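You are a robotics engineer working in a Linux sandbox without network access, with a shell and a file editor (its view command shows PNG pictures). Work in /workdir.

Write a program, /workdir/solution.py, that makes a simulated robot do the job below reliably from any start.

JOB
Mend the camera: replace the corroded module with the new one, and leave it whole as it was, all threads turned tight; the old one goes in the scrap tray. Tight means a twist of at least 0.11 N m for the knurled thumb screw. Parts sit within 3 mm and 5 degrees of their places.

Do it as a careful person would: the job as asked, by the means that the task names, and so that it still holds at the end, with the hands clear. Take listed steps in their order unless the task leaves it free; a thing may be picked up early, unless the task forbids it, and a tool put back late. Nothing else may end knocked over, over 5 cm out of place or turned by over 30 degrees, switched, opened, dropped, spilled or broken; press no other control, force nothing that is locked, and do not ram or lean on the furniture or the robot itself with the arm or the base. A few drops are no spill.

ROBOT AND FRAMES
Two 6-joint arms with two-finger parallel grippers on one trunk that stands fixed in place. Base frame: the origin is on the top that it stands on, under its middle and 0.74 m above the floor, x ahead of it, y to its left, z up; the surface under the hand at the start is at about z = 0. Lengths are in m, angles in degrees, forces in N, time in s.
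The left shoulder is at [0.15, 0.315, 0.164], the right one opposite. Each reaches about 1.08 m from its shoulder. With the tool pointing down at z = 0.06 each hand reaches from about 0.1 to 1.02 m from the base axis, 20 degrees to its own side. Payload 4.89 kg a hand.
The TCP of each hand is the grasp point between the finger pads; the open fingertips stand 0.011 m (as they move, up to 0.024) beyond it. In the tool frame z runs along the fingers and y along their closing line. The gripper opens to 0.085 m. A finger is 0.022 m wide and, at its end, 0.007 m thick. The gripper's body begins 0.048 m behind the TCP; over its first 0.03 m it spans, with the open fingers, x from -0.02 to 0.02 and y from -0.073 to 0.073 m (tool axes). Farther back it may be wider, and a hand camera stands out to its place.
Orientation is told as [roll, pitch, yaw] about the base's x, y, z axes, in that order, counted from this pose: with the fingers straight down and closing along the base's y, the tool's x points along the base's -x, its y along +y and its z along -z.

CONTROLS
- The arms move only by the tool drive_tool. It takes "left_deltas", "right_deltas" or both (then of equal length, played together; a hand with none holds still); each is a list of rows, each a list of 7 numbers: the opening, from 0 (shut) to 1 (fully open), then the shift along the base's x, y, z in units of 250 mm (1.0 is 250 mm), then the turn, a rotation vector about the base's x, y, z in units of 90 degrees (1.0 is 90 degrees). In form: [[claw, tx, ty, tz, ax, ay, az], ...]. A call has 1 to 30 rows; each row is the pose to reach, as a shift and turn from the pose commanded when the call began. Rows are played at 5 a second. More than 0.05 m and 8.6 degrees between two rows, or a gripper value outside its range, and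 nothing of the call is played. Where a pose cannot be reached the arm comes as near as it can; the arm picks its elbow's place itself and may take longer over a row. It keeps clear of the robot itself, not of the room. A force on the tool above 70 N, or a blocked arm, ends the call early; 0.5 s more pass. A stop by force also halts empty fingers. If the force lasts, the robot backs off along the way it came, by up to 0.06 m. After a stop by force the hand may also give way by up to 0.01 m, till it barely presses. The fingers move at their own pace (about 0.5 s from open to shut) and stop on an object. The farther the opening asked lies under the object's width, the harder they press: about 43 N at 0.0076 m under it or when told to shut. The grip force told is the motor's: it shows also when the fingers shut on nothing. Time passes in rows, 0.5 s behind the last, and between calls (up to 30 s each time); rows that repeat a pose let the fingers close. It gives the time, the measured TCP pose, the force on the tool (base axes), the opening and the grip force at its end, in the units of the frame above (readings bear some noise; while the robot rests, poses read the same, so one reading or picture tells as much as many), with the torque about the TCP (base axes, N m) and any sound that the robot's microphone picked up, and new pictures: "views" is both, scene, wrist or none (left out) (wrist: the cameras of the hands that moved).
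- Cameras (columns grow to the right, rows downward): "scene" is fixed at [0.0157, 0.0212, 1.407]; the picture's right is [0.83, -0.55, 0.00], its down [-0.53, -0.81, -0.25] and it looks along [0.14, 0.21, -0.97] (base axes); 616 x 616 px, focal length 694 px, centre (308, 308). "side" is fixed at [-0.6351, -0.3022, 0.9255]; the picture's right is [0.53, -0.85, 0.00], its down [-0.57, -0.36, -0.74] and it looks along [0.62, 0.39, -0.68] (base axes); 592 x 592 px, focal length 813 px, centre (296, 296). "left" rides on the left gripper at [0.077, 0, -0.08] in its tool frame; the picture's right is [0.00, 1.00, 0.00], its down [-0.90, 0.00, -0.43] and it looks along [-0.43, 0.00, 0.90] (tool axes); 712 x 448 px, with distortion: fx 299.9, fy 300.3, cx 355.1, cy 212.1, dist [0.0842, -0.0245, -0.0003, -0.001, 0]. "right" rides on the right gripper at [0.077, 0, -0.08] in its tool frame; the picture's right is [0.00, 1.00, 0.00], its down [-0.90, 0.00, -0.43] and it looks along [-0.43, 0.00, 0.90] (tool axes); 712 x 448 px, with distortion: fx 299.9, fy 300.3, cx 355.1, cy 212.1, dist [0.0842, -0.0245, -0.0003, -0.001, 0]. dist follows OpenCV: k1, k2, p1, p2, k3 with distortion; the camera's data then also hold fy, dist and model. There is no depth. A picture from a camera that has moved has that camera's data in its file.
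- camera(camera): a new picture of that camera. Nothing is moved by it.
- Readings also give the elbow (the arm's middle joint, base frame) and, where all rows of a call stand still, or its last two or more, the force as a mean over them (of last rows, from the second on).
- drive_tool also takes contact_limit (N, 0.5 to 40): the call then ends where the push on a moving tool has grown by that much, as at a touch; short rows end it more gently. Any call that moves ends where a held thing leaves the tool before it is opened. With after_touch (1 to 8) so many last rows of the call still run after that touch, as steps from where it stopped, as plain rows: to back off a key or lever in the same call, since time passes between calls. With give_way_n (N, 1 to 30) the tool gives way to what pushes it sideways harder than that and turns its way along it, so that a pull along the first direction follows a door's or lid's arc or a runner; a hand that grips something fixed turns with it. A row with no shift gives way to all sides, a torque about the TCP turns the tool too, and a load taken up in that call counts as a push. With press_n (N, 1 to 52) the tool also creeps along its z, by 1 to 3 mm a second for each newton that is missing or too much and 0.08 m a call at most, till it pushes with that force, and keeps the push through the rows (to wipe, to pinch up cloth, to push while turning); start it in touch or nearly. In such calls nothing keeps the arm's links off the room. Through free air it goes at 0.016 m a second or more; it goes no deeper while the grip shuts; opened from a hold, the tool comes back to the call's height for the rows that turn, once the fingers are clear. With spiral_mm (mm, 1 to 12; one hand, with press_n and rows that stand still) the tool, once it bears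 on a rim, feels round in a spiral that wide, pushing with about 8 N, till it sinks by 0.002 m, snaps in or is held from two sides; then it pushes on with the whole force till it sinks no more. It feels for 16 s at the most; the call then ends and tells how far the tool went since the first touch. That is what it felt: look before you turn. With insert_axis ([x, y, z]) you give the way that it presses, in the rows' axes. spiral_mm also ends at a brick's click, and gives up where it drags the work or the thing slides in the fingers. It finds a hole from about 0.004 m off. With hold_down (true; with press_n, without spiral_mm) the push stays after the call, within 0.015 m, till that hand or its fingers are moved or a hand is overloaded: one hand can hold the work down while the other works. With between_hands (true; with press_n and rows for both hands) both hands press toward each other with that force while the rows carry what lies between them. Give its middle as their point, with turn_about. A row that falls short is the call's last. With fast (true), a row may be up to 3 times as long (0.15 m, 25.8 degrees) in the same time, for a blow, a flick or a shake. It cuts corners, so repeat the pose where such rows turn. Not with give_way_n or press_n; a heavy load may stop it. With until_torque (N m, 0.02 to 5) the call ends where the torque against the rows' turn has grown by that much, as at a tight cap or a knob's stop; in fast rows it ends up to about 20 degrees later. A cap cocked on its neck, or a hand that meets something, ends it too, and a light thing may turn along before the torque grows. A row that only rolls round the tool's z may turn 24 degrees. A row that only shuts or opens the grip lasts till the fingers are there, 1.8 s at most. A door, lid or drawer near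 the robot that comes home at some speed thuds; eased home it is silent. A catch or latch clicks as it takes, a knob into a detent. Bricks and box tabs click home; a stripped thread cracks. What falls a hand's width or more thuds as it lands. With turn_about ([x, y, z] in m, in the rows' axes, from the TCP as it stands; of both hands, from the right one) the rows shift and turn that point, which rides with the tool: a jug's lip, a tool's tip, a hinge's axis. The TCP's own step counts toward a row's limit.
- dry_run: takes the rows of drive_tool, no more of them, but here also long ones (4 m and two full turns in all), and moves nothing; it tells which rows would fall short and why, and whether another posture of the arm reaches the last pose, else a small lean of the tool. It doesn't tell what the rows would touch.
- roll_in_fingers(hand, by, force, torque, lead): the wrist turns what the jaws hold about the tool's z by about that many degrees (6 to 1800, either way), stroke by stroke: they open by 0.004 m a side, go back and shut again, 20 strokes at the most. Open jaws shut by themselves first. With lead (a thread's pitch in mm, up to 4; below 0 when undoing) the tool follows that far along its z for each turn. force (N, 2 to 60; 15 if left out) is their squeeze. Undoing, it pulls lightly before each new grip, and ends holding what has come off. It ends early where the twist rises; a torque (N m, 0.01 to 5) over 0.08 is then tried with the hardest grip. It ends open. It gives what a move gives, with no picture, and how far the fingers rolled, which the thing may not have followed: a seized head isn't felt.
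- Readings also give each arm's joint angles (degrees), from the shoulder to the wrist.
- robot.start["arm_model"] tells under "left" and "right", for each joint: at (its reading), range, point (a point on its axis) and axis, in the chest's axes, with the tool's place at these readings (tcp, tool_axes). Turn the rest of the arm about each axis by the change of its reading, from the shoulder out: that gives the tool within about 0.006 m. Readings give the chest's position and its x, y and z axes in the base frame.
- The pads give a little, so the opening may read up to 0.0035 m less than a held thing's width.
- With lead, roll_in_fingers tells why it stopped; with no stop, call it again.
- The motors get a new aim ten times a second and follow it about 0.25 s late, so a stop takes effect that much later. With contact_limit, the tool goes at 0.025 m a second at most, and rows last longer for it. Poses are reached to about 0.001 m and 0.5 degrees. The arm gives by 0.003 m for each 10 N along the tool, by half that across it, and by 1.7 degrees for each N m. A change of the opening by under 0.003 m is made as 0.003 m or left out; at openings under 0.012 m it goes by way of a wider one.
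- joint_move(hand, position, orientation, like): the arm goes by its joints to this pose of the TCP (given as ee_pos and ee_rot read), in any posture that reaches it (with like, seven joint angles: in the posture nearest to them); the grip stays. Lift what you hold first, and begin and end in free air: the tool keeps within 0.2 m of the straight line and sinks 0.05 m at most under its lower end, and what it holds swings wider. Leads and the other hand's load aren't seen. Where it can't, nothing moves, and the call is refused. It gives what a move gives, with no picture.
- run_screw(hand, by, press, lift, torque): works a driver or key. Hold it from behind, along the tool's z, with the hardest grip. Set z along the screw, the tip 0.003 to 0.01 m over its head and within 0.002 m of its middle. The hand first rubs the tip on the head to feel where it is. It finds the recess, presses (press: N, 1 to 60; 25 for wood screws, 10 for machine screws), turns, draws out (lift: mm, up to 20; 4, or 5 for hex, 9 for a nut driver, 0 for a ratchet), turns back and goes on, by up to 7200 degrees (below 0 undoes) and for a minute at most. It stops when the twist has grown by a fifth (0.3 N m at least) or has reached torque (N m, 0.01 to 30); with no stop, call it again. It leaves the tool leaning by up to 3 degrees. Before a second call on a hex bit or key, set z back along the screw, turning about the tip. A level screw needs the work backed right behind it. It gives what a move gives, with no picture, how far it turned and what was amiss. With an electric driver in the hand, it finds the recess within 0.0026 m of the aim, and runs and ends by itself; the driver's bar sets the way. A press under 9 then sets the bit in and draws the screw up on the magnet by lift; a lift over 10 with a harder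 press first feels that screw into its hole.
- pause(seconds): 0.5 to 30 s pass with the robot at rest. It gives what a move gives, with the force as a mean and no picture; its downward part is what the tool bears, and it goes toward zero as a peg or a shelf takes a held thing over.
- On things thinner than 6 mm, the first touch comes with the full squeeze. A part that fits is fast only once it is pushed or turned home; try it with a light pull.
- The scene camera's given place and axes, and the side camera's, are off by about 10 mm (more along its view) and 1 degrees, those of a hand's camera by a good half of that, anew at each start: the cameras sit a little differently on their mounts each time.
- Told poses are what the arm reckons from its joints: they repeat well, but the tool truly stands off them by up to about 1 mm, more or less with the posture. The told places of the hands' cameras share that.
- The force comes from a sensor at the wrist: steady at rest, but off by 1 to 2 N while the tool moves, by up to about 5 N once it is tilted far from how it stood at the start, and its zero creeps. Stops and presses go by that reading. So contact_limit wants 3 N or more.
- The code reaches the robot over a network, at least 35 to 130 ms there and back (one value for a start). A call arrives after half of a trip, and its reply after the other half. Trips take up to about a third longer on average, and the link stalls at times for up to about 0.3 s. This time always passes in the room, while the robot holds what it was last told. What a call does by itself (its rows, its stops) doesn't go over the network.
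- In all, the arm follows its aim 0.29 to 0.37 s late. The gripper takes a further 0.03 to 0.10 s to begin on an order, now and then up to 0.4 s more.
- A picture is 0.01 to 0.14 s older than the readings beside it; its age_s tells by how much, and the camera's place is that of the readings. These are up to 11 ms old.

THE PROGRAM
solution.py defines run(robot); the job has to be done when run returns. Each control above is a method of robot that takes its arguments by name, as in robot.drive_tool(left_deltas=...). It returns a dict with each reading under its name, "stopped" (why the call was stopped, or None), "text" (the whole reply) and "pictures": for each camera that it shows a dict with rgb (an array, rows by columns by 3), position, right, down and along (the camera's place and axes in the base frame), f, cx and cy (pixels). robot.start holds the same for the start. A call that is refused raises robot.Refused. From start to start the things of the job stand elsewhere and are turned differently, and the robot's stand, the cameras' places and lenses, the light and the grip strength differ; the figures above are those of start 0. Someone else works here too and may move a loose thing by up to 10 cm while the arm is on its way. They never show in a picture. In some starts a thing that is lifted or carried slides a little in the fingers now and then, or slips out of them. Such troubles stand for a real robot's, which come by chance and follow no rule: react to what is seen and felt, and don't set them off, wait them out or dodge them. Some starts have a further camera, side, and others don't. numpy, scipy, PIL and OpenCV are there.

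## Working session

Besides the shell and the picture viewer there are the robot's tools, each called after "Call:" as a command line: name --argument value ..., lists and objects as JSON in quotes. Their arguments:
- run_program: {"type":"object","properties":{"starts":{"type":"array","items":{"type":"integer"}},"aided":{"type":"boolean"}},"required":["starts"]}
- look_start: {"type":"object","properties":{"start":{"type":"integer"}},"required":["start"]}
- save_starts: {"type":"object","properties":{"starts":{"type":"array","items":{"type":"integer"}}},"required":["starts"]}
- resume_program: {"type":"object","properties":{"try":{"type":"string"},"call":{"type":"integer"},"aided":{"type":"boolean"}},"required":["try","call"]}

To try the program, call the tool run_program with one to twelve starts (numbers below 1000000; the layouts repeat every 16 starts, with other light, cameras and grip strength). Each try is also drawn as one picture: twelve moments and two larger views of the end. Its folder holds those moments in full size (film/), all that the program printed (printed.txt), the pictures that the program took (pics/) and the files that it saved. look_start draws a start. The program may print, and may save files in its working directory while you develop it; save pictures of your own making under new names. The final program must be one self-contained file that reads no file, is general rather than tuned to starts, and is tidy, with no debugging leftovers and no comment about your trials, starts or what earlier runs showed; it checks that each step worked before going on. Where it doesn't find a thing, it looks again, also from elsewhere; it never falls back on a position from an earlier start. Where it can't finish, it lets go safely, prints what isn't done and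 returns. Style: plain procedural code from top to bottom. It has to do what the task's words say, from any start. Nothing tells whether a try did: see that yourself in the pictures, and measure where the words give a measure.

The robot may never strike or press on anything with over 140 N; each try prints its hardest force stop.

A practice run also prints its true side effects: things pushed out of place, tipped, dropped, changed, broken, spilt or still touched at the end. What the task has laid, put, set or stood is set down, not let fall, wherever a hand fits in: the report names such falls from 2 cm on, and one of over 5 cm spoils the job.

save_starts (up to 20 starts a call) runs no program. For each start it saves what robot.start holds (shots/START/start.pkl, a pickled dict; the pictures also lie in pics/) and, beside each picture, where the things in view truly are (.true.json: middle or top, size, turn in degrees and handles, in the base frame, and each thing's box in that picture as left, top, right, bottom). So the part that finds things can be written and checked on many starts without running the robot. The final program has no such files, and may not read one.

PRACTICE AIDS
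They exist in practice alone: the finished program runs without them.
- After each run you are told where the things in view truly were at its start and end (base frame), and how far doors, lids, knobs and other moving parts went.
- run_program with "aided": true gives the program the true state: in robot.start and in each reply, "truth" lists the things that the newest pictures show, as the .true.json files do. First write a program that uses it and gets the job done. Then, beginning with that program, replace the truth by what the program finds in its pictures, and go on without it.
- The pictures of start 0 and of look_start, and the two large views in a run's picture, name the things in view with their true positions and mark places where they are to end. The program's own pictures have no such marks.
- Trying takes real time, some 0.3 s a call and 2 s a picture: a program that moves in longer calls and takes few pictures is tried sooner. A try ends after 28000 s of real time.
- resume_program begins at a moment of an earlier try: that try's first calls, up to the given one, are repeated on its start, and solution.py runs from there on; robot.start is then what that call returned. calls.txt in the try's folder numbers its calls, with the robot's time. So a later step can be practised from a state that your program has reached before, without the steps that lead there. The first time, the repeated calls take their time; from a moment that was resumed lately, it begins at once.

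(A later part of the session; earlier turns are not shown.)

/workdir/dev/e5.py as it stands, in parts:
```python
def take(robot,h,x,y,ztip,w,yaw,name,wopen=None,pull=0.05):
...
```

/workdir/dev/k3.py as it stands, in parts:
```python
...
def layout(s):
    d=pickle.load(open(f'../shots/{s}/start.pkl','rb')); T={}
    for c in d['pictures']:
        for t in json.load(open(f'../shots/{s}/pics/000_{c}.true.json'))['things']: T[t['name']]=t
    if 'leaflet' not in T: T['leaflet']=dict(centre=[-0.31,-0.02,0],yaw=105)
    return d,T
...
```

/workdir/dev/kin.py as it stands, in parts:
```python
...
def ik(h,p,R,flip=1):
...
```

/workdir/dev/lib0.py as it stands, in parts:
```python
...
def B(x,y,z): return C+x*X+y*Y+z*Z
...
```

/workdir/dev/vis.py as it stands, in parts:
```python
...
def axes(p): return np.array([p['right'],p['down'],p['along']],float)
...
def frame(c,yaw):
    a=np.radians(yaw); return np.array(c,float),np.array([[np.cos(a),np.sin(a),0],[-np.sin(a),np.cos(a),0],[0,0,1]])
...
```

View /tmp/m.png

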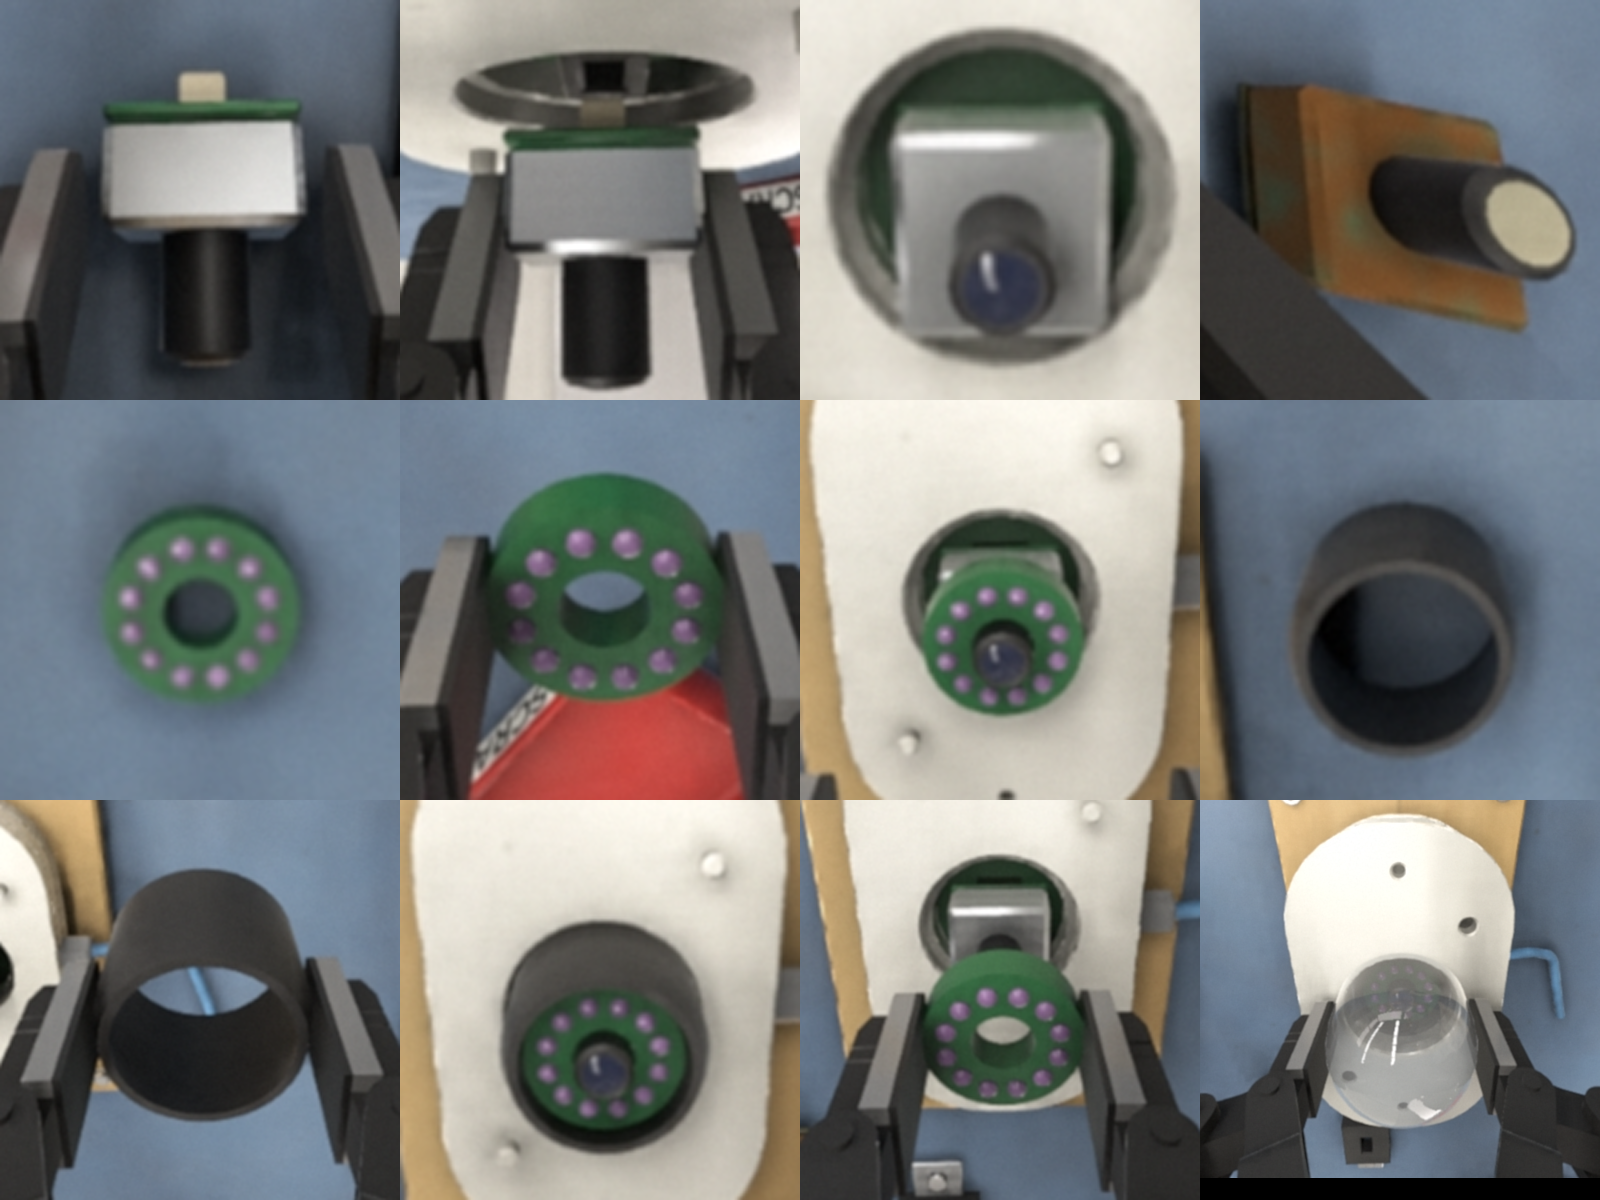

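```bash
cd /workdir/dev; cat > p1.py <<'EOF'
"""Mend the dome camera: open it, scrap the corroded module, plug in the new one, close it up.

Poses are 4 x 4 matrices in the base frame, lengths are in m (in mm where things are described),
angles in degrees. Every thing is described by a few solids, which serve both to find it in
pictures and to keep the arms off it.
"""
from types import SimpleNamespace

import cv2
import numpy as np
from numpy.linalg import inv, norm
from scipy.optimize import least_squares
from scipy.spatial.transform import Rotation

S = SimpleNamespace()
UP = np.array([0.0, 0.0, 1.0])


class Trouble(Exception):
    """A step did not work."""


# ---------------------------------------------------------------- poses

def pose(xyz=(0, 0, 0), yaw=0, pitch=0, roll=0):
    T = np.eye(4)
    T[:3, :3] = Rotation.from_euler('xyz', (roll, pitch, yaw), degrees=True).as_matrix()
    T[:3, 3] = xyz
    return T


def apply(T, points):
    return np.asarray(points) @ T[:3, :3].T + T[:3, 3]


def nudged(T, shift=(0, 0, 0), turn=(0, 0, 0)):
    """T, shifted and turned (a rotation vector) about its own origin, in the base's axes."""
    T = T.copy()
    T[:3, :3] = Rotation.from_rotvec(turn, degrees=True).as_matrix() @ T[:3, :3]
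    T[:3, 3] += shift
    return T


def difference(A, B):
    """The shift and the turn that lead from A to B."""
    return B[:3, 3] - A[:3, 3], Rotation.from_matrix(B[:3, :3] @ A[:3, :3].T).as_rotvec(degrees=True)


def close(A, B, distance, angle):
    shift, turn = difference(A, B)
    return norm(shift) < distance and norm(turn) < angle


def yaw_of(T):
    return np.degrees(np.arctan2(T[1, 0], T[0, 0]))


def wrapped(angle, period=360):
    return (angle + period / 2) % period - period / 2


def backed(tool, distance):
    return tool @ pose((0, 0, -distance))


FINGERS_DOWN = pose(pitch=180)


# ---------------------------------------------------------------- the things

def solid(colour, length, width, low, high, x=0, y=0, corner=0, edge=None, frame=np.eye(4)):
    """An upright box with rounded corners. edge: its 'rim' or its 'outline' shows crisply."""
    half, corner = np.array([length, width, high - low]) / 2000, corner / 1000
    place = frame @ pose(np.array([x, y, (low + high) / 2]) / 1000)
    arc = np.radians(np.linspace(0, 90, 8 if corner else 1))
    quarter = half[:2] - corner + corner * np.c_[np.cos(arc), np.sin(arc)]
    rim = np.unique(np.vstack([quarter * (i, j) for i in (1, -1) for j in (1, -1)]).round(7), axis=0)
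    points = apply(place, np.vstack([np.c_[rim, np.full(len(rim), z)] for z in (half[2], -half[2])]))
    edge = {None: None, 'rim': points[:len(rim)], 'outline': points}[edge]
    return SimpleNamespace(colour=colour, half=half, corner=corner, place=place, points=points, edge=edge)


def disc(colour, diameter, low, high, **more):
    return solid(colour, diameter, diameter, low, high, corner=diameter / 2, **more)


def placed(solids, T):
    return [SimpleNamespace(**{**vars(s), 'place': T @ s.place, 'points': apply(T, s.points),
                               'edge': None if s.edge is None else apply(T, s.edge)}) for s in solids]


def module(colour):
    return [solid('any', 17.5, 7.5, -21, -15), solid('green', 30, 30, -15, -13, edge='outline'),
            solid(colour, 30, 30, -13, 2.5, edge='outline'), disc('dark', 13, 2.5, 21, edge='outline')]


SCREWS = (-0.062, 0.062)
MODELS = {
    'table': [solid('table', 1460, 880, -40, 0, y=135)],
    'wall': [solid(None, 4000, 200, -700, 2000, y=690)],
    'board': [solid('wood', 200, 130, 0, 12, edge='rim'),
              solid('white', 156, 90, 12, 34, corner=45, edge='rim'), disc(None, 54, 33, 34.5),
              disc(None, 7, 34, 41, x=-40, y=27), disc(None, 7, 34, 41, x=40, y=-27),
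              solid('any', 17, 14, 12, 30, y=51), solid(None, 16, 42, 0, 24, x=3, y=80, corner=7),
              solid(None, 64, 12, 0, 7, frame=pose((0.036, 0.106, 0), 18))],
    'fittings': [solid('wood', 100, 34, 0, 18, x=-210, y=-33), solid('any', 146, 24, 0, 5, x=-210, y=-33),
                 solid('dark', 50, 40, 0, 12, x=190, y=-33), solid('any', 96, 24, 0, 5, x=190, y=-33)],
    'cover': [solid('white', 156, 90, 0, 8, corner=45, edge='rim'), disc(None, 58, 8, 55)]
             + [disc(None, 17, 8, 28, x=1000 * x) for x in SCREWS],
    'shroud': [disc('dark', 50, 0, 18, edge='outline'), disc('dark', 46, 18, 36, edge='outline'),
               disc(None, 40, 36, 36.2)],
    'ring': [disc('green', 38, 0, 10, edge='outline'), disc(None, 32, 10, 10.5)],
    'old module': module('rust'),
    'new module': module('metal'),
    'tray': [solid('red', 130, 100, 0, 4, corner=6)]
            + [solid('red', 3, 100, 0, 25, x=x) for x in (-63.5, 63.5)]
            + [solid('red', 130, 3, 0, 25, y=y) for y in (-48.5, 48.5)],
    'leaflet': [solid('paper', 420, 2, 0, 297, frame=pose((0, -0.0965, 0), roll=-26.8)),
                solid('paper', 420, 2, 0, 272, frame=pose((0, 0.0965, 0), roll=12.6))],
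    'unseen': [solid(None, 1200, 460, 0, 265, y=360)],
    'stand': [disc(None, 100, 0, 45), solid(None, 190, 56, 45, 102, x=-35),
              disc(None, 38, 0, 900, frame=pose((-0.006, 0, 0.1), pitch=-12.4)),
              disc(None, 152, 0, 100, x=60, y=420), disc(None, 152, 0, 100, x=60, y=-420)],
}
BERTH = {'table': 0.0005, 'wall': 0.03, 'leaflet': 0.015, 'unseen': 0.01, 'stand': 0.005}
SEATS = {'cover': 0.034, 'shroud': 0.028, 'ring': 0.048, 'old module': 0.045, 'new module': 0.045}


def seat(name):
    return S.things['board'] @ pose((0, 0, SEATS[name]))


def seated(name):
    return name in S.things and close(S.things[name], seat(name), 0.003, 181)


# ---------------------------------------------------------------- the arms

SIDES = {'left': 1, 'right': -1}
UPPER_ARM, FOREARM, OFFSET, WRIST = 0.425, 0.392, 0.134, (0.127, 0.1, 0.242)
JOINT_RANGE = np.array([(-166, 166), (-91, 108), (8, 161), (-62, 269), (-166, 166), (-172, 172)])
OPEN = 0.085


def other(hand):
    return 'right' if hand == 'left' else 'left'


def measured(hand):
    roll, pitch, yaw = S.reply[hand + '_ee_rot']
    return pose(S.reply[hand + '_ee_pos'], yaw, pitch, roll) @ FINGERS_DOWN


def wrist_side(hand):
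    """Which of the wrist's two postures the arm is in: 1 or -1."""
    return 1 if S.reply[hand + '_joint angles'][5] > 0 else -1


def forward(hand, joints):
    """The tool's pose, and the links as (start, end, radius), from the foot out."""
    q1, q2, q4, q5, q6, q7 = np.radians(joints)
    s = SIDES[hand]
    out, aside = np.array([np.cos(q1), -s * np.sin(q1), 0]), np.array([-np.sin(q1), -s * np.cos(q1), 0])
    base = S.base[hand]
    elbow = base + UPPER_ARM * (np.sin(q2) * out + np.cos(q2) * UP)
    first = elbow + FOREARM * (np.sin(q2 + q4) * out + np.cos(q2 + q4) * UP) + (OFFSET - WRIST[0]) * aside
    second = first + WRIST[0] * aside
    axis = np.cos(q2 + q4 - q5) * out - np.sin(q2 + q4 - q5) * UP
    third = second + WRIST[1] * axis
    z = np.cos(q6) * aside + s * np.sin(q6) * np.cross(axis, aside)
    x = -np.cos(q7) * axis - s * np.sin(q7) * np.cross(axis, z)
    T = np.eye(4)
    T[:3] = np.c_[x, np.cross(z, x), z, third + WRIST[2] * z]
    return T, [(base - 0.1 * UP, base, 0.062), (base, base + 0.15 * aside, 0.062),
               (base + 0.138 * aside, elbow + 0.138 * aside, 0.054), (elbow + 0.15 * aside, elbow, 0.062),
               (elbow, first, 0.042), (first - 0.015 * aside, second, 0.045),
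               (second - 0.015 * axis, third, 0.045), (third - 0.015 * z, third + 0.11 * z, 0.041)]


def inverse(hand, side, T):
    """The joint angles for this pose of the tool with that wrist posture, or None."""
    mirror = np.array([1, SIDES[hand], 1])
    x, z = T[:3, 0] * mirror, T[:3, 2] * mirror
    wrist = (T[:3, 3] - S.base[hand]) * mirror - WRIST[2] * z
    if norm(wrist[:2]) < OFFSET + 0.02:
        return None
    heading = np.arctan2(wrist[1], wrist[0]) + np.arcsin(OFFSET / norm(wrist[:2]))
    out, aside = np.array([np.cos(heading), np.sin(heading), 0]), np.array([np.sin(heading), -np.cos(heading), 0])
    square = np.cross(aside, z)
    if norm(square) < 0.25:
        return None
    axis = side * square / norm(square)
    u, v = (wrist - WRIST[1] * axis) @ out, wrist[2] - WRIST[1] * axis[2]
    bend = (u * u + v * v - UPPER_ARM ** 2 - FOREARM ** 2) / (2 * UPPER_ARM * FOREARM)
    if abs(bend) > 1:
        return None
    q4 = np.arccos(bend)
    q2 = np.arctan2(u, v) - np.arctan2(FOREARM * np.sin(q4), UPPER_ARM + FOREARM * bend)
    joints = np.degrees([-heading, q2, q4, q2 + q4 + np.arctan2(axis[2], axis @ out),
                         np.arctan2(square @ axis, aside @ z), np.arctan2(-x @ np.cross(axis, z), -x @ axis)])
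    joints[0], joints[3] = wrapped(joints[0]), wrapped(joints[3] - 105) + 105
    return joints if ((joints > JOINT_RANGE[:, 0]) & (joints < JOINT_RANGE[:, 1])).all() else None


def joints_now(hand):
    joints = inverse(hand, wrist_side(hand), measured(hand))
    return np.delete(S.reply[hand + '_joint angles'], 2) if joints is None else joints


def fingertips(width):
    """How far the fingertips stand beyond the TCP at this opening."""
    return np.sqrt(0.057 ** 2 - (width / 2 - 0.0055) ** 2) - 0.0324


def hand_balls(width):
    """The gripper with its camera as balls (x, y, z, radius) in the tool's frame."""
    tip, half = fingertips(width), width / 2
    finger = [(x, half + 0.0035 + 0.0005 * k, tip - 0.0035 - 0.006 * k, 0.0035 + 0.0005 * k)
              for x in (-0.0075, 0, 0.0075) for k in range(6)]
    finger += [(x, half + 0.013 + (0.045 - 0.7 * half) * k, tip - 0.046 - (0.024 + tip) * k, 0.013)
               for x in (-0.008, 0.008) for k in (0, 0.33, 0.66, 1)]
    body = [(0, y, z, 0.022) for y in (-0.025, 0, 0.025) for z in (-0.068, -0.088)]
    body += [(0, 0, -0.115, 0.039), (-0.038, 0, -0.088, 0.022), (-0.038, 0, -0.106, 0.022),
             (0.083, 0, -0.094, 0.02), (0.055, 0, -0.108, 0.01)]
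    return np.vstack([finger, np.array(finger) * (1, -1, 1, 1), body])


def balls_along(start, end, radius):
    count = int(norm(np.subtract(end, start)) / max(0.6 * radius, 0.012)) + 2
    return np.c_[np.linspace(start, end, count), np.full(count, radius)]


def arm_balls(hand, joints, width, load=()):
    """Balls for each link and, last, for the gripper with its load."""
    T, links = forward(hand, joints)
    gripper = np.vstack([hand_balls(width), *load])
    return [balls_along(*link) for link in links] + [np.c_[apply(T, gripper[:, :3]), gripper[:, 3]]]


def carried(name, in_tool):
    points = apply(in_tool, np.vstack([s.points for s in MODELS[name]]))[::3]
    return [np.c_[points, np.full(len(points), 0.001)]]


# ---------------------------------------------------------------- keeping clear

def surroundings(hand, skip=()):
    """What this hand has to keep off. An arm that is still at work counts as parked."""
    names = [name for name in S.things if name not in skip]
    solids = [s for name in names for s in MODELS[name]]
    idle = other(hand)
    joints = joints_now(idle) if hand == S.hand else S.parked[idle][wrist_side(idle)]
    return SimpleNamespace(
        frames=np.array([inv(S.things[name] @ s.place)[:3] for name in names for s in MODELS[name]]),
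        cores=np.array([s.half - (s.corner, s.corner, 0) for s in solids])[:, :, None],
        corners=np.array([s.corner for s in solids])[:, None],
        starts=np.cumsum([0] + [len(MODELS[name]) for name in names[:-1]]),
        berths=np.array([BERTH.get(name, 0) for name in names]),
        arm=np.vstack(arm_balls(idle, joints, OPEN)))


def distances(room, balls):
    """The distance of each ball from each thing, less the berth that the thing is given."""
    over = np.abs(room.frames[:, :, :3] @ balls[:, :3].T + room.frames[:, :, 3:]) - room.cores
    flat = np.hypot(*np.maximum(over[:, :2], 0).swapaxes(0, 1)) + np.minimum(over[:, :2].max(1), 0) - room.corners
    gap = np.hypot(np.maximum(flat, 0), np.maximum(over[:, 2], 0)) + np.minimum(np.maximum(flat, over[:, 2]), 0)
    return np.minimum.reduceat(gap - balls[:, 3], room.starts) - room.berths[:, None]


def apart(first, second):
    squares = (first[:, :3] ** 2).sum(1)[:, None] + (second[:, :3] ** 2).sum(1) - 2 * first[:, :3] @ second[:, :3].T
    return (np.sqrt(np.abs(squares)) - first[:, 3:] - second[:, 3]).min()


def gaps(room, hand, joints, width, load=()):
    """The room left to each thing, to the other arm and to the arm itself."""
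    links = arm_balls(hand, joints, width, load)
    moving, outer = np.vstack(links[2:]), np.vstack(links[5:])
    own = min(apart(outer, np.vstack(links[:3])), apart(links[8], links[4]))
    return np.r_[distances(room, np.vstack(links[3:])).min(1), apart(moving, room.arm) - 0.015, own - 0.013]


def crowding(room, stance, T, width, load=()):
    """0 where the arm has plenty of room in this pose, more where it has little, inf where it has none."""
    joints = inverse(*stance, T)
    if joints is None:
        return np.inf
    left = gaps(room, stance[0], joints, width, load)
    return np.exp(-left / 0.012).sum() if left.min() > 0 else np.inf


def stances():
    """Hands and wrist postures, the handiest first."""
    return [(hand, side * wrist_side(hand)) for hand in (S.hand, other(S.hand)) for side in (1, -1)]


def choose(options, skip=(), among=None):
    """The best of the options (cost, checks, result) for the first stance that can do any.

    Its checks are (pose, opening, load) for each pose that the hand has to take.
    """
    options = sorted(options, key=lambda option: option[0])
    for stance in among or stances():
        room, known, found = surroundings(stance[0], skip), {}, []
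        for cost, checks, result in options:
            joints = inverse(*stance, checks[0][0])
            if joints is None:
                continue
            cost += np.abs(joints - joints_now(stance[0])).max() / 400
            for T, width, load in checks:
                key = (T.tobytes(), width, len(load))
                if key not in known:
                    known[key] = crowding(room, stance, T, width, load)
                cost += known[key]
                if cost == np.inf:
                    break
            else:
                found.append((cost, result))
                if len(found) == 60:
                    break
        if found:
            return stance, min(found, key=lambda entry: entry[0])[1]
    return None, None


def between(hand, start, end):
    """Joint angles on the straight way from start to end, about 1 cm and 3 degrees apart."""
    reach = norm(forward(hand, start)[0][:3, 3] - forward(hand, end)[0][:3, 3])
    return np.linspace(start, end, int(max(reach / 0.01, np.abs(end - start).max() / 3)) + 2)


def route(hand, start, end, width, load):
    """Stops in joint space, with a clear straight way from each to the next."""
    room, side = surroundings(hand), np.sign(end[4])
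    ends = [forward(hand, joints)[0] for joints in (start, end)]
    need = np.minimum.reduce([gaps(room, hand, joints, width, load) for joints in (start, end)])
    need = np.minimum(need - 0.002, 0.008)
    for attempt in range(600):
        stops, spread = [start], min(0.03 + 0.004 * attempt, 0.3)
        for T in ends * (attempt > 0):
            outward = (T[:3, 3] - S.base[hand]) * (1, 1, 0)
            shift = UP * S.random.uniform(0, 1) + outward / norm(outward) * S.random.uniform(-0.2, 0.7)
            shift = UP if attempt < 6 else shift + S.random.normal(0, 0.2, 3) * (1, 1, 0)
            stops.append(inverse(hand, side, nudged(T, shift * (0.02 * attempt if attempt < 6 else spread))))
        stops.append(end)
        if all(stop is not None for stop in stops):
            way = np.vstack([between(hand, a, b) for a, b in zip(stops, stops[1:])])
            if all((gaps(room, hand, joints, width, load) > need).all() for joints in S.random.permutation(way)):
                return stops
    raise Trouble('there is no clear way for the %s arm' % hand)
EOF
cat > t1.py <<'EOF'
exec(open('p1.py').read())
import pickle,json,time,sys
from k3 import layout
import kin
def setup(s):
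    d,T=layout(s); S.reply=d; S.random=np.random.default_rng(0)
    S.base={h:np.array(d['chest position'])+d['arm_model'][h]['point'][0] for h in SIDES}
    c=np.array(T['dome cover']['centre'])*[1,1,0]; B=pose(c,T['dome cover']['yaw'])
    S.things={'stand':np.eye(4),'table':B,'wall':B,'board':B,'fittings':B,'leaflet':pose(np.array(T['leaflet']['centre'])*[1,1,0],T['leaflet']['yaw']),'tray':pose(np.array(T['scrap']['top'])*[1,1,0],T['scrap']['yaw'])}
    m=T['new module']; S.things['new module']=pose(m['centre'],m['yaw'],90)
    S.hand=min(SIDES,key=lambda h:norm(S.base[h]-c))
    return d,T
if __name__=='__main__':
    d,T=setup(3)
    for h in SIDES:
        print(np.round(joints_now(h),1),d[h+'_joint angles'],np.abs(forward(h,joints_now(h))[0]-measured(h)).max())
        for k in range(200):
            P=pose(S.base[h]+np.random.uniform(-.5,.5,3),*np.random.uniform(-1,1,3)*(180,50,50))@FINGERS_DOWN
            for side in(1,-1):
                q=inverse(h,side,P)
                if q is not None: assert np.abs(forward(h,q)[0]-P).max()<1e-6 and np.abs(np.delete(kin.ik(h,P[:3,3],P[:3,:3],side)[0],2)-q).max()<1
    room=surroundings(S.hand); t=time.time()
    for k in range(200): g=gaps(room,S.hand,joints_now(S.hand),0.05)
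    print((time.time()-t)/200,np.round(g,3))
EOF
python3 t1.py
```

```text
[41.1  7.9 85.3 93.2 89.9 41.1] [41.1, 7.8, 0.0, 85.3, 93.2, 90.0, 41.1] 4.542807102714264e-16
[-33.9  -2.8  92.8  90.   90.  -33.9] [-33.9, -2.8, 0.0, 92.8, 90.0, 90.0, -33.9] 2.7247738583241413e-16
0.0005435848236083984 [0.282 0.325 0.496 0.433 0.36  0.368 0.317 0.452 0.222 0.096]
```

```bash
cd /workdir/dev; cat > t2.py <<'EOF'
exec(open('t1.py').read().split("if __name__")[0])
def mgrip(k,b,c):
    u=np.interp(b,[0,30,45,60,90,135],[0,-3,-5,-7,-9,-5]); s=np.interp(b,[0,30,45,60,90,135],[-8,-4.5,-2.5,-1,-5,-6])
    return backed(pose(yaw=k)@pose((u/1000,0,s/1000),pitch=b)@pose(yaw=c)@FINGERS_DOWN,fingertips(0.03))
def run_len(ok):
    best=n=0
    for o in ok: n=n+1 if o else 0; best=max(best,n)
    return best
for s in range(16):
    d,T=setup(s); B=S.things['board']; near=S.hand
    S.parked={}
    for h in SIDES:
        a=max(range(-180,180,20),key=lambda a:norm(S.base[h]+apply(pose(yaw=a),[0.33,0,0])-B[:3,3])-(9 if inverse(h,1,pose(S.base[h]+apply(pose(yaw=a),[0.33,0,0.33]),a)@FINGERS_DOWN) is None else 0))
        S.parked[h]={f:inverse(h,1,pose(S.base[h]+apply(pose(yaw=a),[0.33,0,0.33]),a)@FINGERS_DOWN) for f in(1,-1)}
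    S.reply[other(near)+'_ee_pos']=list(np.array(S.reply[other(near)+'_ee_pos'])+[0,0,0.15])
    print('==',s,near)
    for st in stances()[:3]:
        out=[]; room=surroundings(st[0],('new module',))
        for x in SCREWS:
            P=B@pose((x,0,0.0695))@FINGERS_DOWN; q=[q for q in (inverse(*st,nudged(P,turn=(0,0,y))) for y in (0,90)) if q is not None]
            ok=[]
            if q:
              for q7 in range(-168,169,12):
                j=q[0].copy(); j[5]=q7; ok.append(gaps(room,st[0],j,0.028).min()>0)
            out.append('scr%4d'%(12*(run_len(ok)-1)))
        out.append('ctr %2d'%sum(crowding(room,st,B@pose((0,0,0.065),y)@FINGERS_DOWN,0.074)<9e9 for y in range(0,360,15)))
        out.append('tray %2d'%sum(crowding(room,st,S.things['tray']@pose((0,0,0.04),y)@FINGERS_DOWN,0.042)<9e9 for y in range(0,360,15)))
        M=S.things['new module']; pick={};direct=[]
        for k in (0,180):
          for b in range(0,140,5):
            for c in(0,180):
                G=mgrip(k,b,c); a=crowding(room,st,M@G,0.04)+crowding(room,st,backed(M@G,0.05),0.04)
                if a<9e9:
                    pick.setdefault(c,[]).append(b)
                    for y in(0,180):
                        e=crowding(room,st,seat('new module')@pose(yaw=y)@G,0.038)
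                        if e<9e9: direct.append((round(a+e,1),b,c,y))
        out.append('pick '+' '.join(f'{c}:{min(v)}-{max(v)}' for c,v in pick.items())); out.append(f'direct {len(direct)} {sorted(direct)[:1]}')
        print('  ',st[0][0],st[1],' | '.join(out))
EOF
python3 t2.py 2>&1 | sed 's/np.float64//'
```

```text
== 0 left
   l 1 scr 336 | scr 336 | ctr 23 | tray 19 | pick 0:65-70 180:65-65 | direct 1 [((3.5), 65, 0, 0)]
   l -1 scr 336 | scr 336 | ctr 23 | tray 19 | pick 0:65-75 180:65-65 | direct 1 [((4.4), 65, 0, 0)]
   r 1 scr 336 | scr 336 | ctr 23 | tray 19 | pick 0:65-90 180:65-70 | direct 1 [((2.8), 65, 0, 0)]
== 1 right
   r 1 scr 336 | scr 336 | ctr 23 | tray 22 | pick 0:80-135 180:80-125 | direct 0 []
   r -1 scr 336 | scr 336 | ctr 23 | tray 22 | pick 180:45-105 0:55-105 | direct 7 [((2.9), 50, 180, 0)]
   l 1 scr 336 | scr 336 | ctr 23 | tray  0 | pick 180:45-100 0:55-100 | direct 2 [((3.2), 45, 180, 180)]
== 2 left
   l 1 scr -12 | scr 336 | ctr 23 | tray 22 | pick 180:25-110 0:40-110 | direct 14 [((1.9), 50, 0, 180)]
   l -1 scr -12 | scr 336 | ctr 23 | tray 22 | pick 0:100-115 180:100-115 | direct 0 []
   r 1 scr 288 | scr 336 | ctr 23 | tray 23 | pick 0:105-135 180:105-125 | direct 0 []
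== 3 right
   r 1 scr 336 | scr 336 | ctr 23 | tray 23 | pick 0:135-135 | direct 0 []
   r -1 scr 336 | scr 336 | ctr 23 | tray 23 | pick 0:125-135 180:125-125 | direct 0 []
   l 1 scr 336 | scr 336 | ctr 23 | tray  0 | pick 0:125-125 180:125-125 | direct 0 []
== 4 right
   r 1 scr 336 | scr 336 | ctr 23 | tray 23 | pick 0:90-135 180:90-130 | direct 0 []
   r -1 scr 336 | scr 336 | ctr 23 | tray 23 | pick 0:90-120 180:90-120 | direct 0 []
   l 1 scr 336 | scr 336 | ctr 23 | tray 23 | pick 0:90-120 180:90-115 | direct 0 []
== 5 right
   r 1 scr 336 | scr 336 | ctr 23 | tray 23 | pick 180:25-50 0:40-65 | direct 15 [((1.8), 30, 180, 180)]
   r -1 scr 336 | scr 336 | ctr 23 | tray 23 | pick 0:55-65 | direct 3 [((2.0), 55, 0, 0)]
   l 1 scr 336 | scr 336 | ctr 23 | tray  0 | pick  | direct 0 []
== 6 right
   r 1 scr 156 | scr 336 | ctr 23 | tray 23 | pick 180:25-75 | direct 10 [((1.7), 30, 180, 180)]
   r -1 scr 336 | scr 336 | ctr 23 | tray 23 | pick 0:70-90 | direct 0 []
   l 1 scr 336 | scr 336 | ctr 23 | tray  0 | pick  | direct 0 []
== 7 right
   r 1 scr 336 | scr 336 | ctr 23 | tray 23 | pick 180:25-30 | direct 4 [((2.9), 25, 180, 180)]
   r -1 scr 336 | scr 336 | ctr 23 | tray 23 | pick  | direct 0 []
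   l 1 scr 336 | scr 336 | ctr 23 | tray 23 | pick  | direct 0 []
== 8 right
   r 1 scr 336 | scr 336 | ctr 23 | tray 23 | pick  | direct 0 []
   r -1 scr 336 | scr 336 | ctr 23 | tray 23 | pick  | direct 0 []
   l 1 scr 336 | scr 336 | ctr 22 | tray 23 | pick  | direct 0 []
== 9 right
   r 1 scr 336 | scr 336 | ctr 23 | tray 22 | pick 0:40-85 180:40-85 | direct 20 [((2.5), 45, 180, 180)]
   r -1 scr 336 | scr 336 | ctr 23 | tray 22 | pick 0:40-85 180:40-85 | direct 14 [((2.5), 45, 180, 0)]
   l 1 scr 336 | scr 336 | ctr 23 | tray  0 | pick 0:55-85 180:55-85 | direct 0 []
== 10 right
   r 1 scr 336 | scr 336 | ctr 23 | tray 23 | pick 0:125-135 | direct 0 []
   r -1 scr 336 | scr 336 | ctr 23 | tray 23 | pick 180:100-120 | direct 0 []
   l 1 scr 336 | scr 336 | ctr 23 | tray  0 | pick 0:70-95 180:70-95 | direct 0 []
== 11 left
   l 1 scr 336 | scr 336 | ctr 23 | tray 22 | pick 0:70-135 180:70-85 | direct 0 []
   l -1 scr 336 | scr 336 | ctr 23 | tray 22 | pick 180:25-85 0:40-85 | direct 20 [((2.1), 45, 0, 180)]
   r 1 scr 336 | scr 336 | ctr 23 | tray 23 | pick 180:25-135 0:40-135 | direct 14 [((2.1), 45, 0, 0)]
== 12 left
   l 1 scr 336 | scr 336 | ctr 23 | tray 23 | pick 180:25-40 | direct 8 [((2.0), 25, 180, 0)]
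   l -1 scr 336 | scr 336 | ctr 23 | tray 23 | pick 0:55-60 | direct 2 [((2.4), 55, 0, 180)]
   r 1 scr 336 | scr 336 | ctr 23 | tray 23 | pick 180:90-100 | direct 0 []
== 13 left
   l 1 scr 336 | scr 336 | ctr 23 | tray 23 | pick 0:50-75 180:50-70 | direct 12 [((1.8), 60, 0, 0)]
   l -1 scr 336 | scr 336 | ctr 23 | tray 23 | pick 0:65-80 180:65-70 | direct 0 []
   r 1 scr 336 | scr 336 | ctr 23 | tray 23 | pick 0:75-90 | direct 0 []
== 14 right
   r 1 scr 336 | scr 336 | ctr 23 | tray 23 | pick 180:45-135 0:100-135 | direct 2 [((3.9), 45, 180, 0)]
   r -1 scr 336 | scr 336 | ctr 23 | tray 23 | pick 180:45-120 0:55-120 | direct 6 [((2.9), 45, 180, 0)]
   l 1 scr 336 | scr 336 | ctr 22 | tray 23 | pick 0:55-105 | direct 2 [((2.7), 60, 0, 180)]
== 15 right
   r 1 scr 132 | scr 144 | ctr 23 | tray 23 | pick 0:60-70 180:60-70 | direct 0 []
   r -1 scr 276 | scr 108 | ctr 23 | tray 23 | pick  | direct 0 []
   l 1 scr 336 | scr -12 | ctr 23 | tray 23 | pick 180:25-80 0:40-95 | direct 2 [((2.4), 40, 0, 0)]
```

```bash
cd /workdir/dev; cat > t3.py <<'EOF'
exec(open('t2.py').read().split("for s in range(16)")[0])
def egrip(k,b,c):
    return backed(pose(yaw=k)@pose(roll=90)@pose(pitch=90)@pose(yaw=c)@FINGERS_DOWN@pose((0,0,0.004)),fingertips(0.042)) if 0 else backed(pose(yaw=k+b)@pose((-0.005,0,0),pitch=90)@pose(yaw=90+c)@FINGERS_DOWN,fingertips(0.042))
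def lgrip(k,b,c):
    return backed(pose(yaw=k)@pose((-0.004*np.sin(np.radians(b)),0,0.004+0.011*np.sin(np.radians(b))),pitch=b)@pose(yaw=c)@FINGERS_DOWN,fingertips(0.013))
def fam(M,st):
    room=surroundings(st[0],('new module',)); out={}
    def t(T,w): return crowding(room,st,T,w)<9e9 and crowding(room,st,backed(T,0.04),w)<9e9
    out['x']=sum(t(M@mgrip(180,b,c),0.04) for b in range(20,150,10) for c in(0,180))
    out['xm']=sum(t(nudged(M,turn=(0,0,e))@mgrip(180,b,c),0.044) for b in range(20,150,10) for c in(0,180) for e in(-20,20))
    out['e']=sum(t(M@egrip(180,b,c),0.052) for b in range(-70,71,10) for c in(0,180))
    out['l']=sum(t(M@lgrip(180+k,b,c),0.022) for b in range(30,91,15) for c in(0,180) for k in(-30,-15,0,15,30))
    return out
rng=np.random.default_rng(1); tot=[]
for s in range(16):
    d,T=setup(s); B=S.things['board']; near=S.hand
    S.parked={}
    for h in SIDES:
        a=max(range(-180,180,20),key=lambda a:norm(S.base[h]+apply(pose(yaw=a),[0.33,0,0])-B[:3,3])-(9 if inverse(h,1,pose(S.base[h]+apply(pose(yaw=a),[0.33,0,0.33]),a)@FINGERS_DOWN) is None else 0))
        S.parked[h]={f:inverse(h,1,pose(S.base[h]+apply(pose(yaw=a),[0.33,0,0.33]),a)@FINGERS_DOWN) for f in(1,-1)}
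    S.reply[other(near)+'_ee_pos']=list(np.array(S.reply[other(near)+'_ee_pos'])+[0,0,0.15])
    M0=S.things['new module']
    print(s,*[list(map(int,fam(M0,st).values())) for st in stances()[:3]])
    n=0
    while n<12:
        M=nudged(M0,np.r_[rng.uniform(-.075,.075,2),0],(0,0,rng.uniform(-180,180)))
        room=surroundings(near,('new module','table'))
        if distances(room,np.array([[*M[:3,3],0.03]])).min()<0: continue
        n+=1; tot.append([list(fam(M,st).values()) for st in stances()[:3]])
tot=np.array(tot)>0
for name,f in (('x',[0]),('x+e',[0,2]),('x+l',[0,3]),('x+xm+e',[0,1,2]),('x+e+l',[0,2,3]),('all',[0,1,2,3])):
    a=tot[:,:,f].any(2); print(name,a[:,0].mean().round(3),a[:,[0,2]].any(1).mean().round(3),a.any(1).mean().round(3))
EOF
time python3 t3.py
```

```text
0 [1, 4, 0, 5] [1, 3, 0, 6] [4, 9, 0, 4]
1 [12, 19, 16, 15] [11, 18, 12, 20] [11, 16, 10, 21]
2 [17, 31, 6, 27] [4, 13, 10, 10] [5, 13, 8, 4]
3 [0, 1, 6, 5] [1, 3, 2, 5] [0, 4, 4, 0]
4 [11, 27, 11, 26] [8, 22, 11, 14] [7, 18, 9, 5]
5 [6, 10, 3, 17] [1, 4, 4, 7] [0, 0, 4, 0]
6 [5, 17, 10, 28] [3, 15, 10, 10] [0, 7, 4, 0]
7 [1, 3, 3, 14] [0, 1, 3, 6] [0, 1, 5, 7]
8 [0, 4, 6, 13] [0, 5, 3, 12] [0, 2, 0, 5]
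9 [10, 18, 6, 14] [10, 12, 5, 12] [8, 3, 7, 10]
10 [2, 6, 8, 6] [3, 10, 6, 10] [6, 17, 5, 9]
11 [7, 19, 12, 13] [11, 11, 12, 16] [16, 23, 12, 26]
12 [2, 3, 8, 19] [2, 7, 6, 7] [2, 11, 10, 4]
13 [6, 15, 0, 20] [3, 5, 7, 11] [2, 9, 8, 14]
14 [10, 15, 9, 15] [15, 24, 6, 14] [5, 22, 10, 10]
15 [4, 2, 5, 4] [0, 0, 0, 0] [12, 16, 4, 24]
x 0.896 0.969 0.979
x+e 0.99 1.0 1.0
x+l 0.984 1.0 1.0
x+xm+e 0.99 1.0 1.0
x+e+l 0.99 1.0 1.0
all 0.99 1.0 1.0
real	0m51.982s
user	0m52.071s
sys	0m0.060s
```

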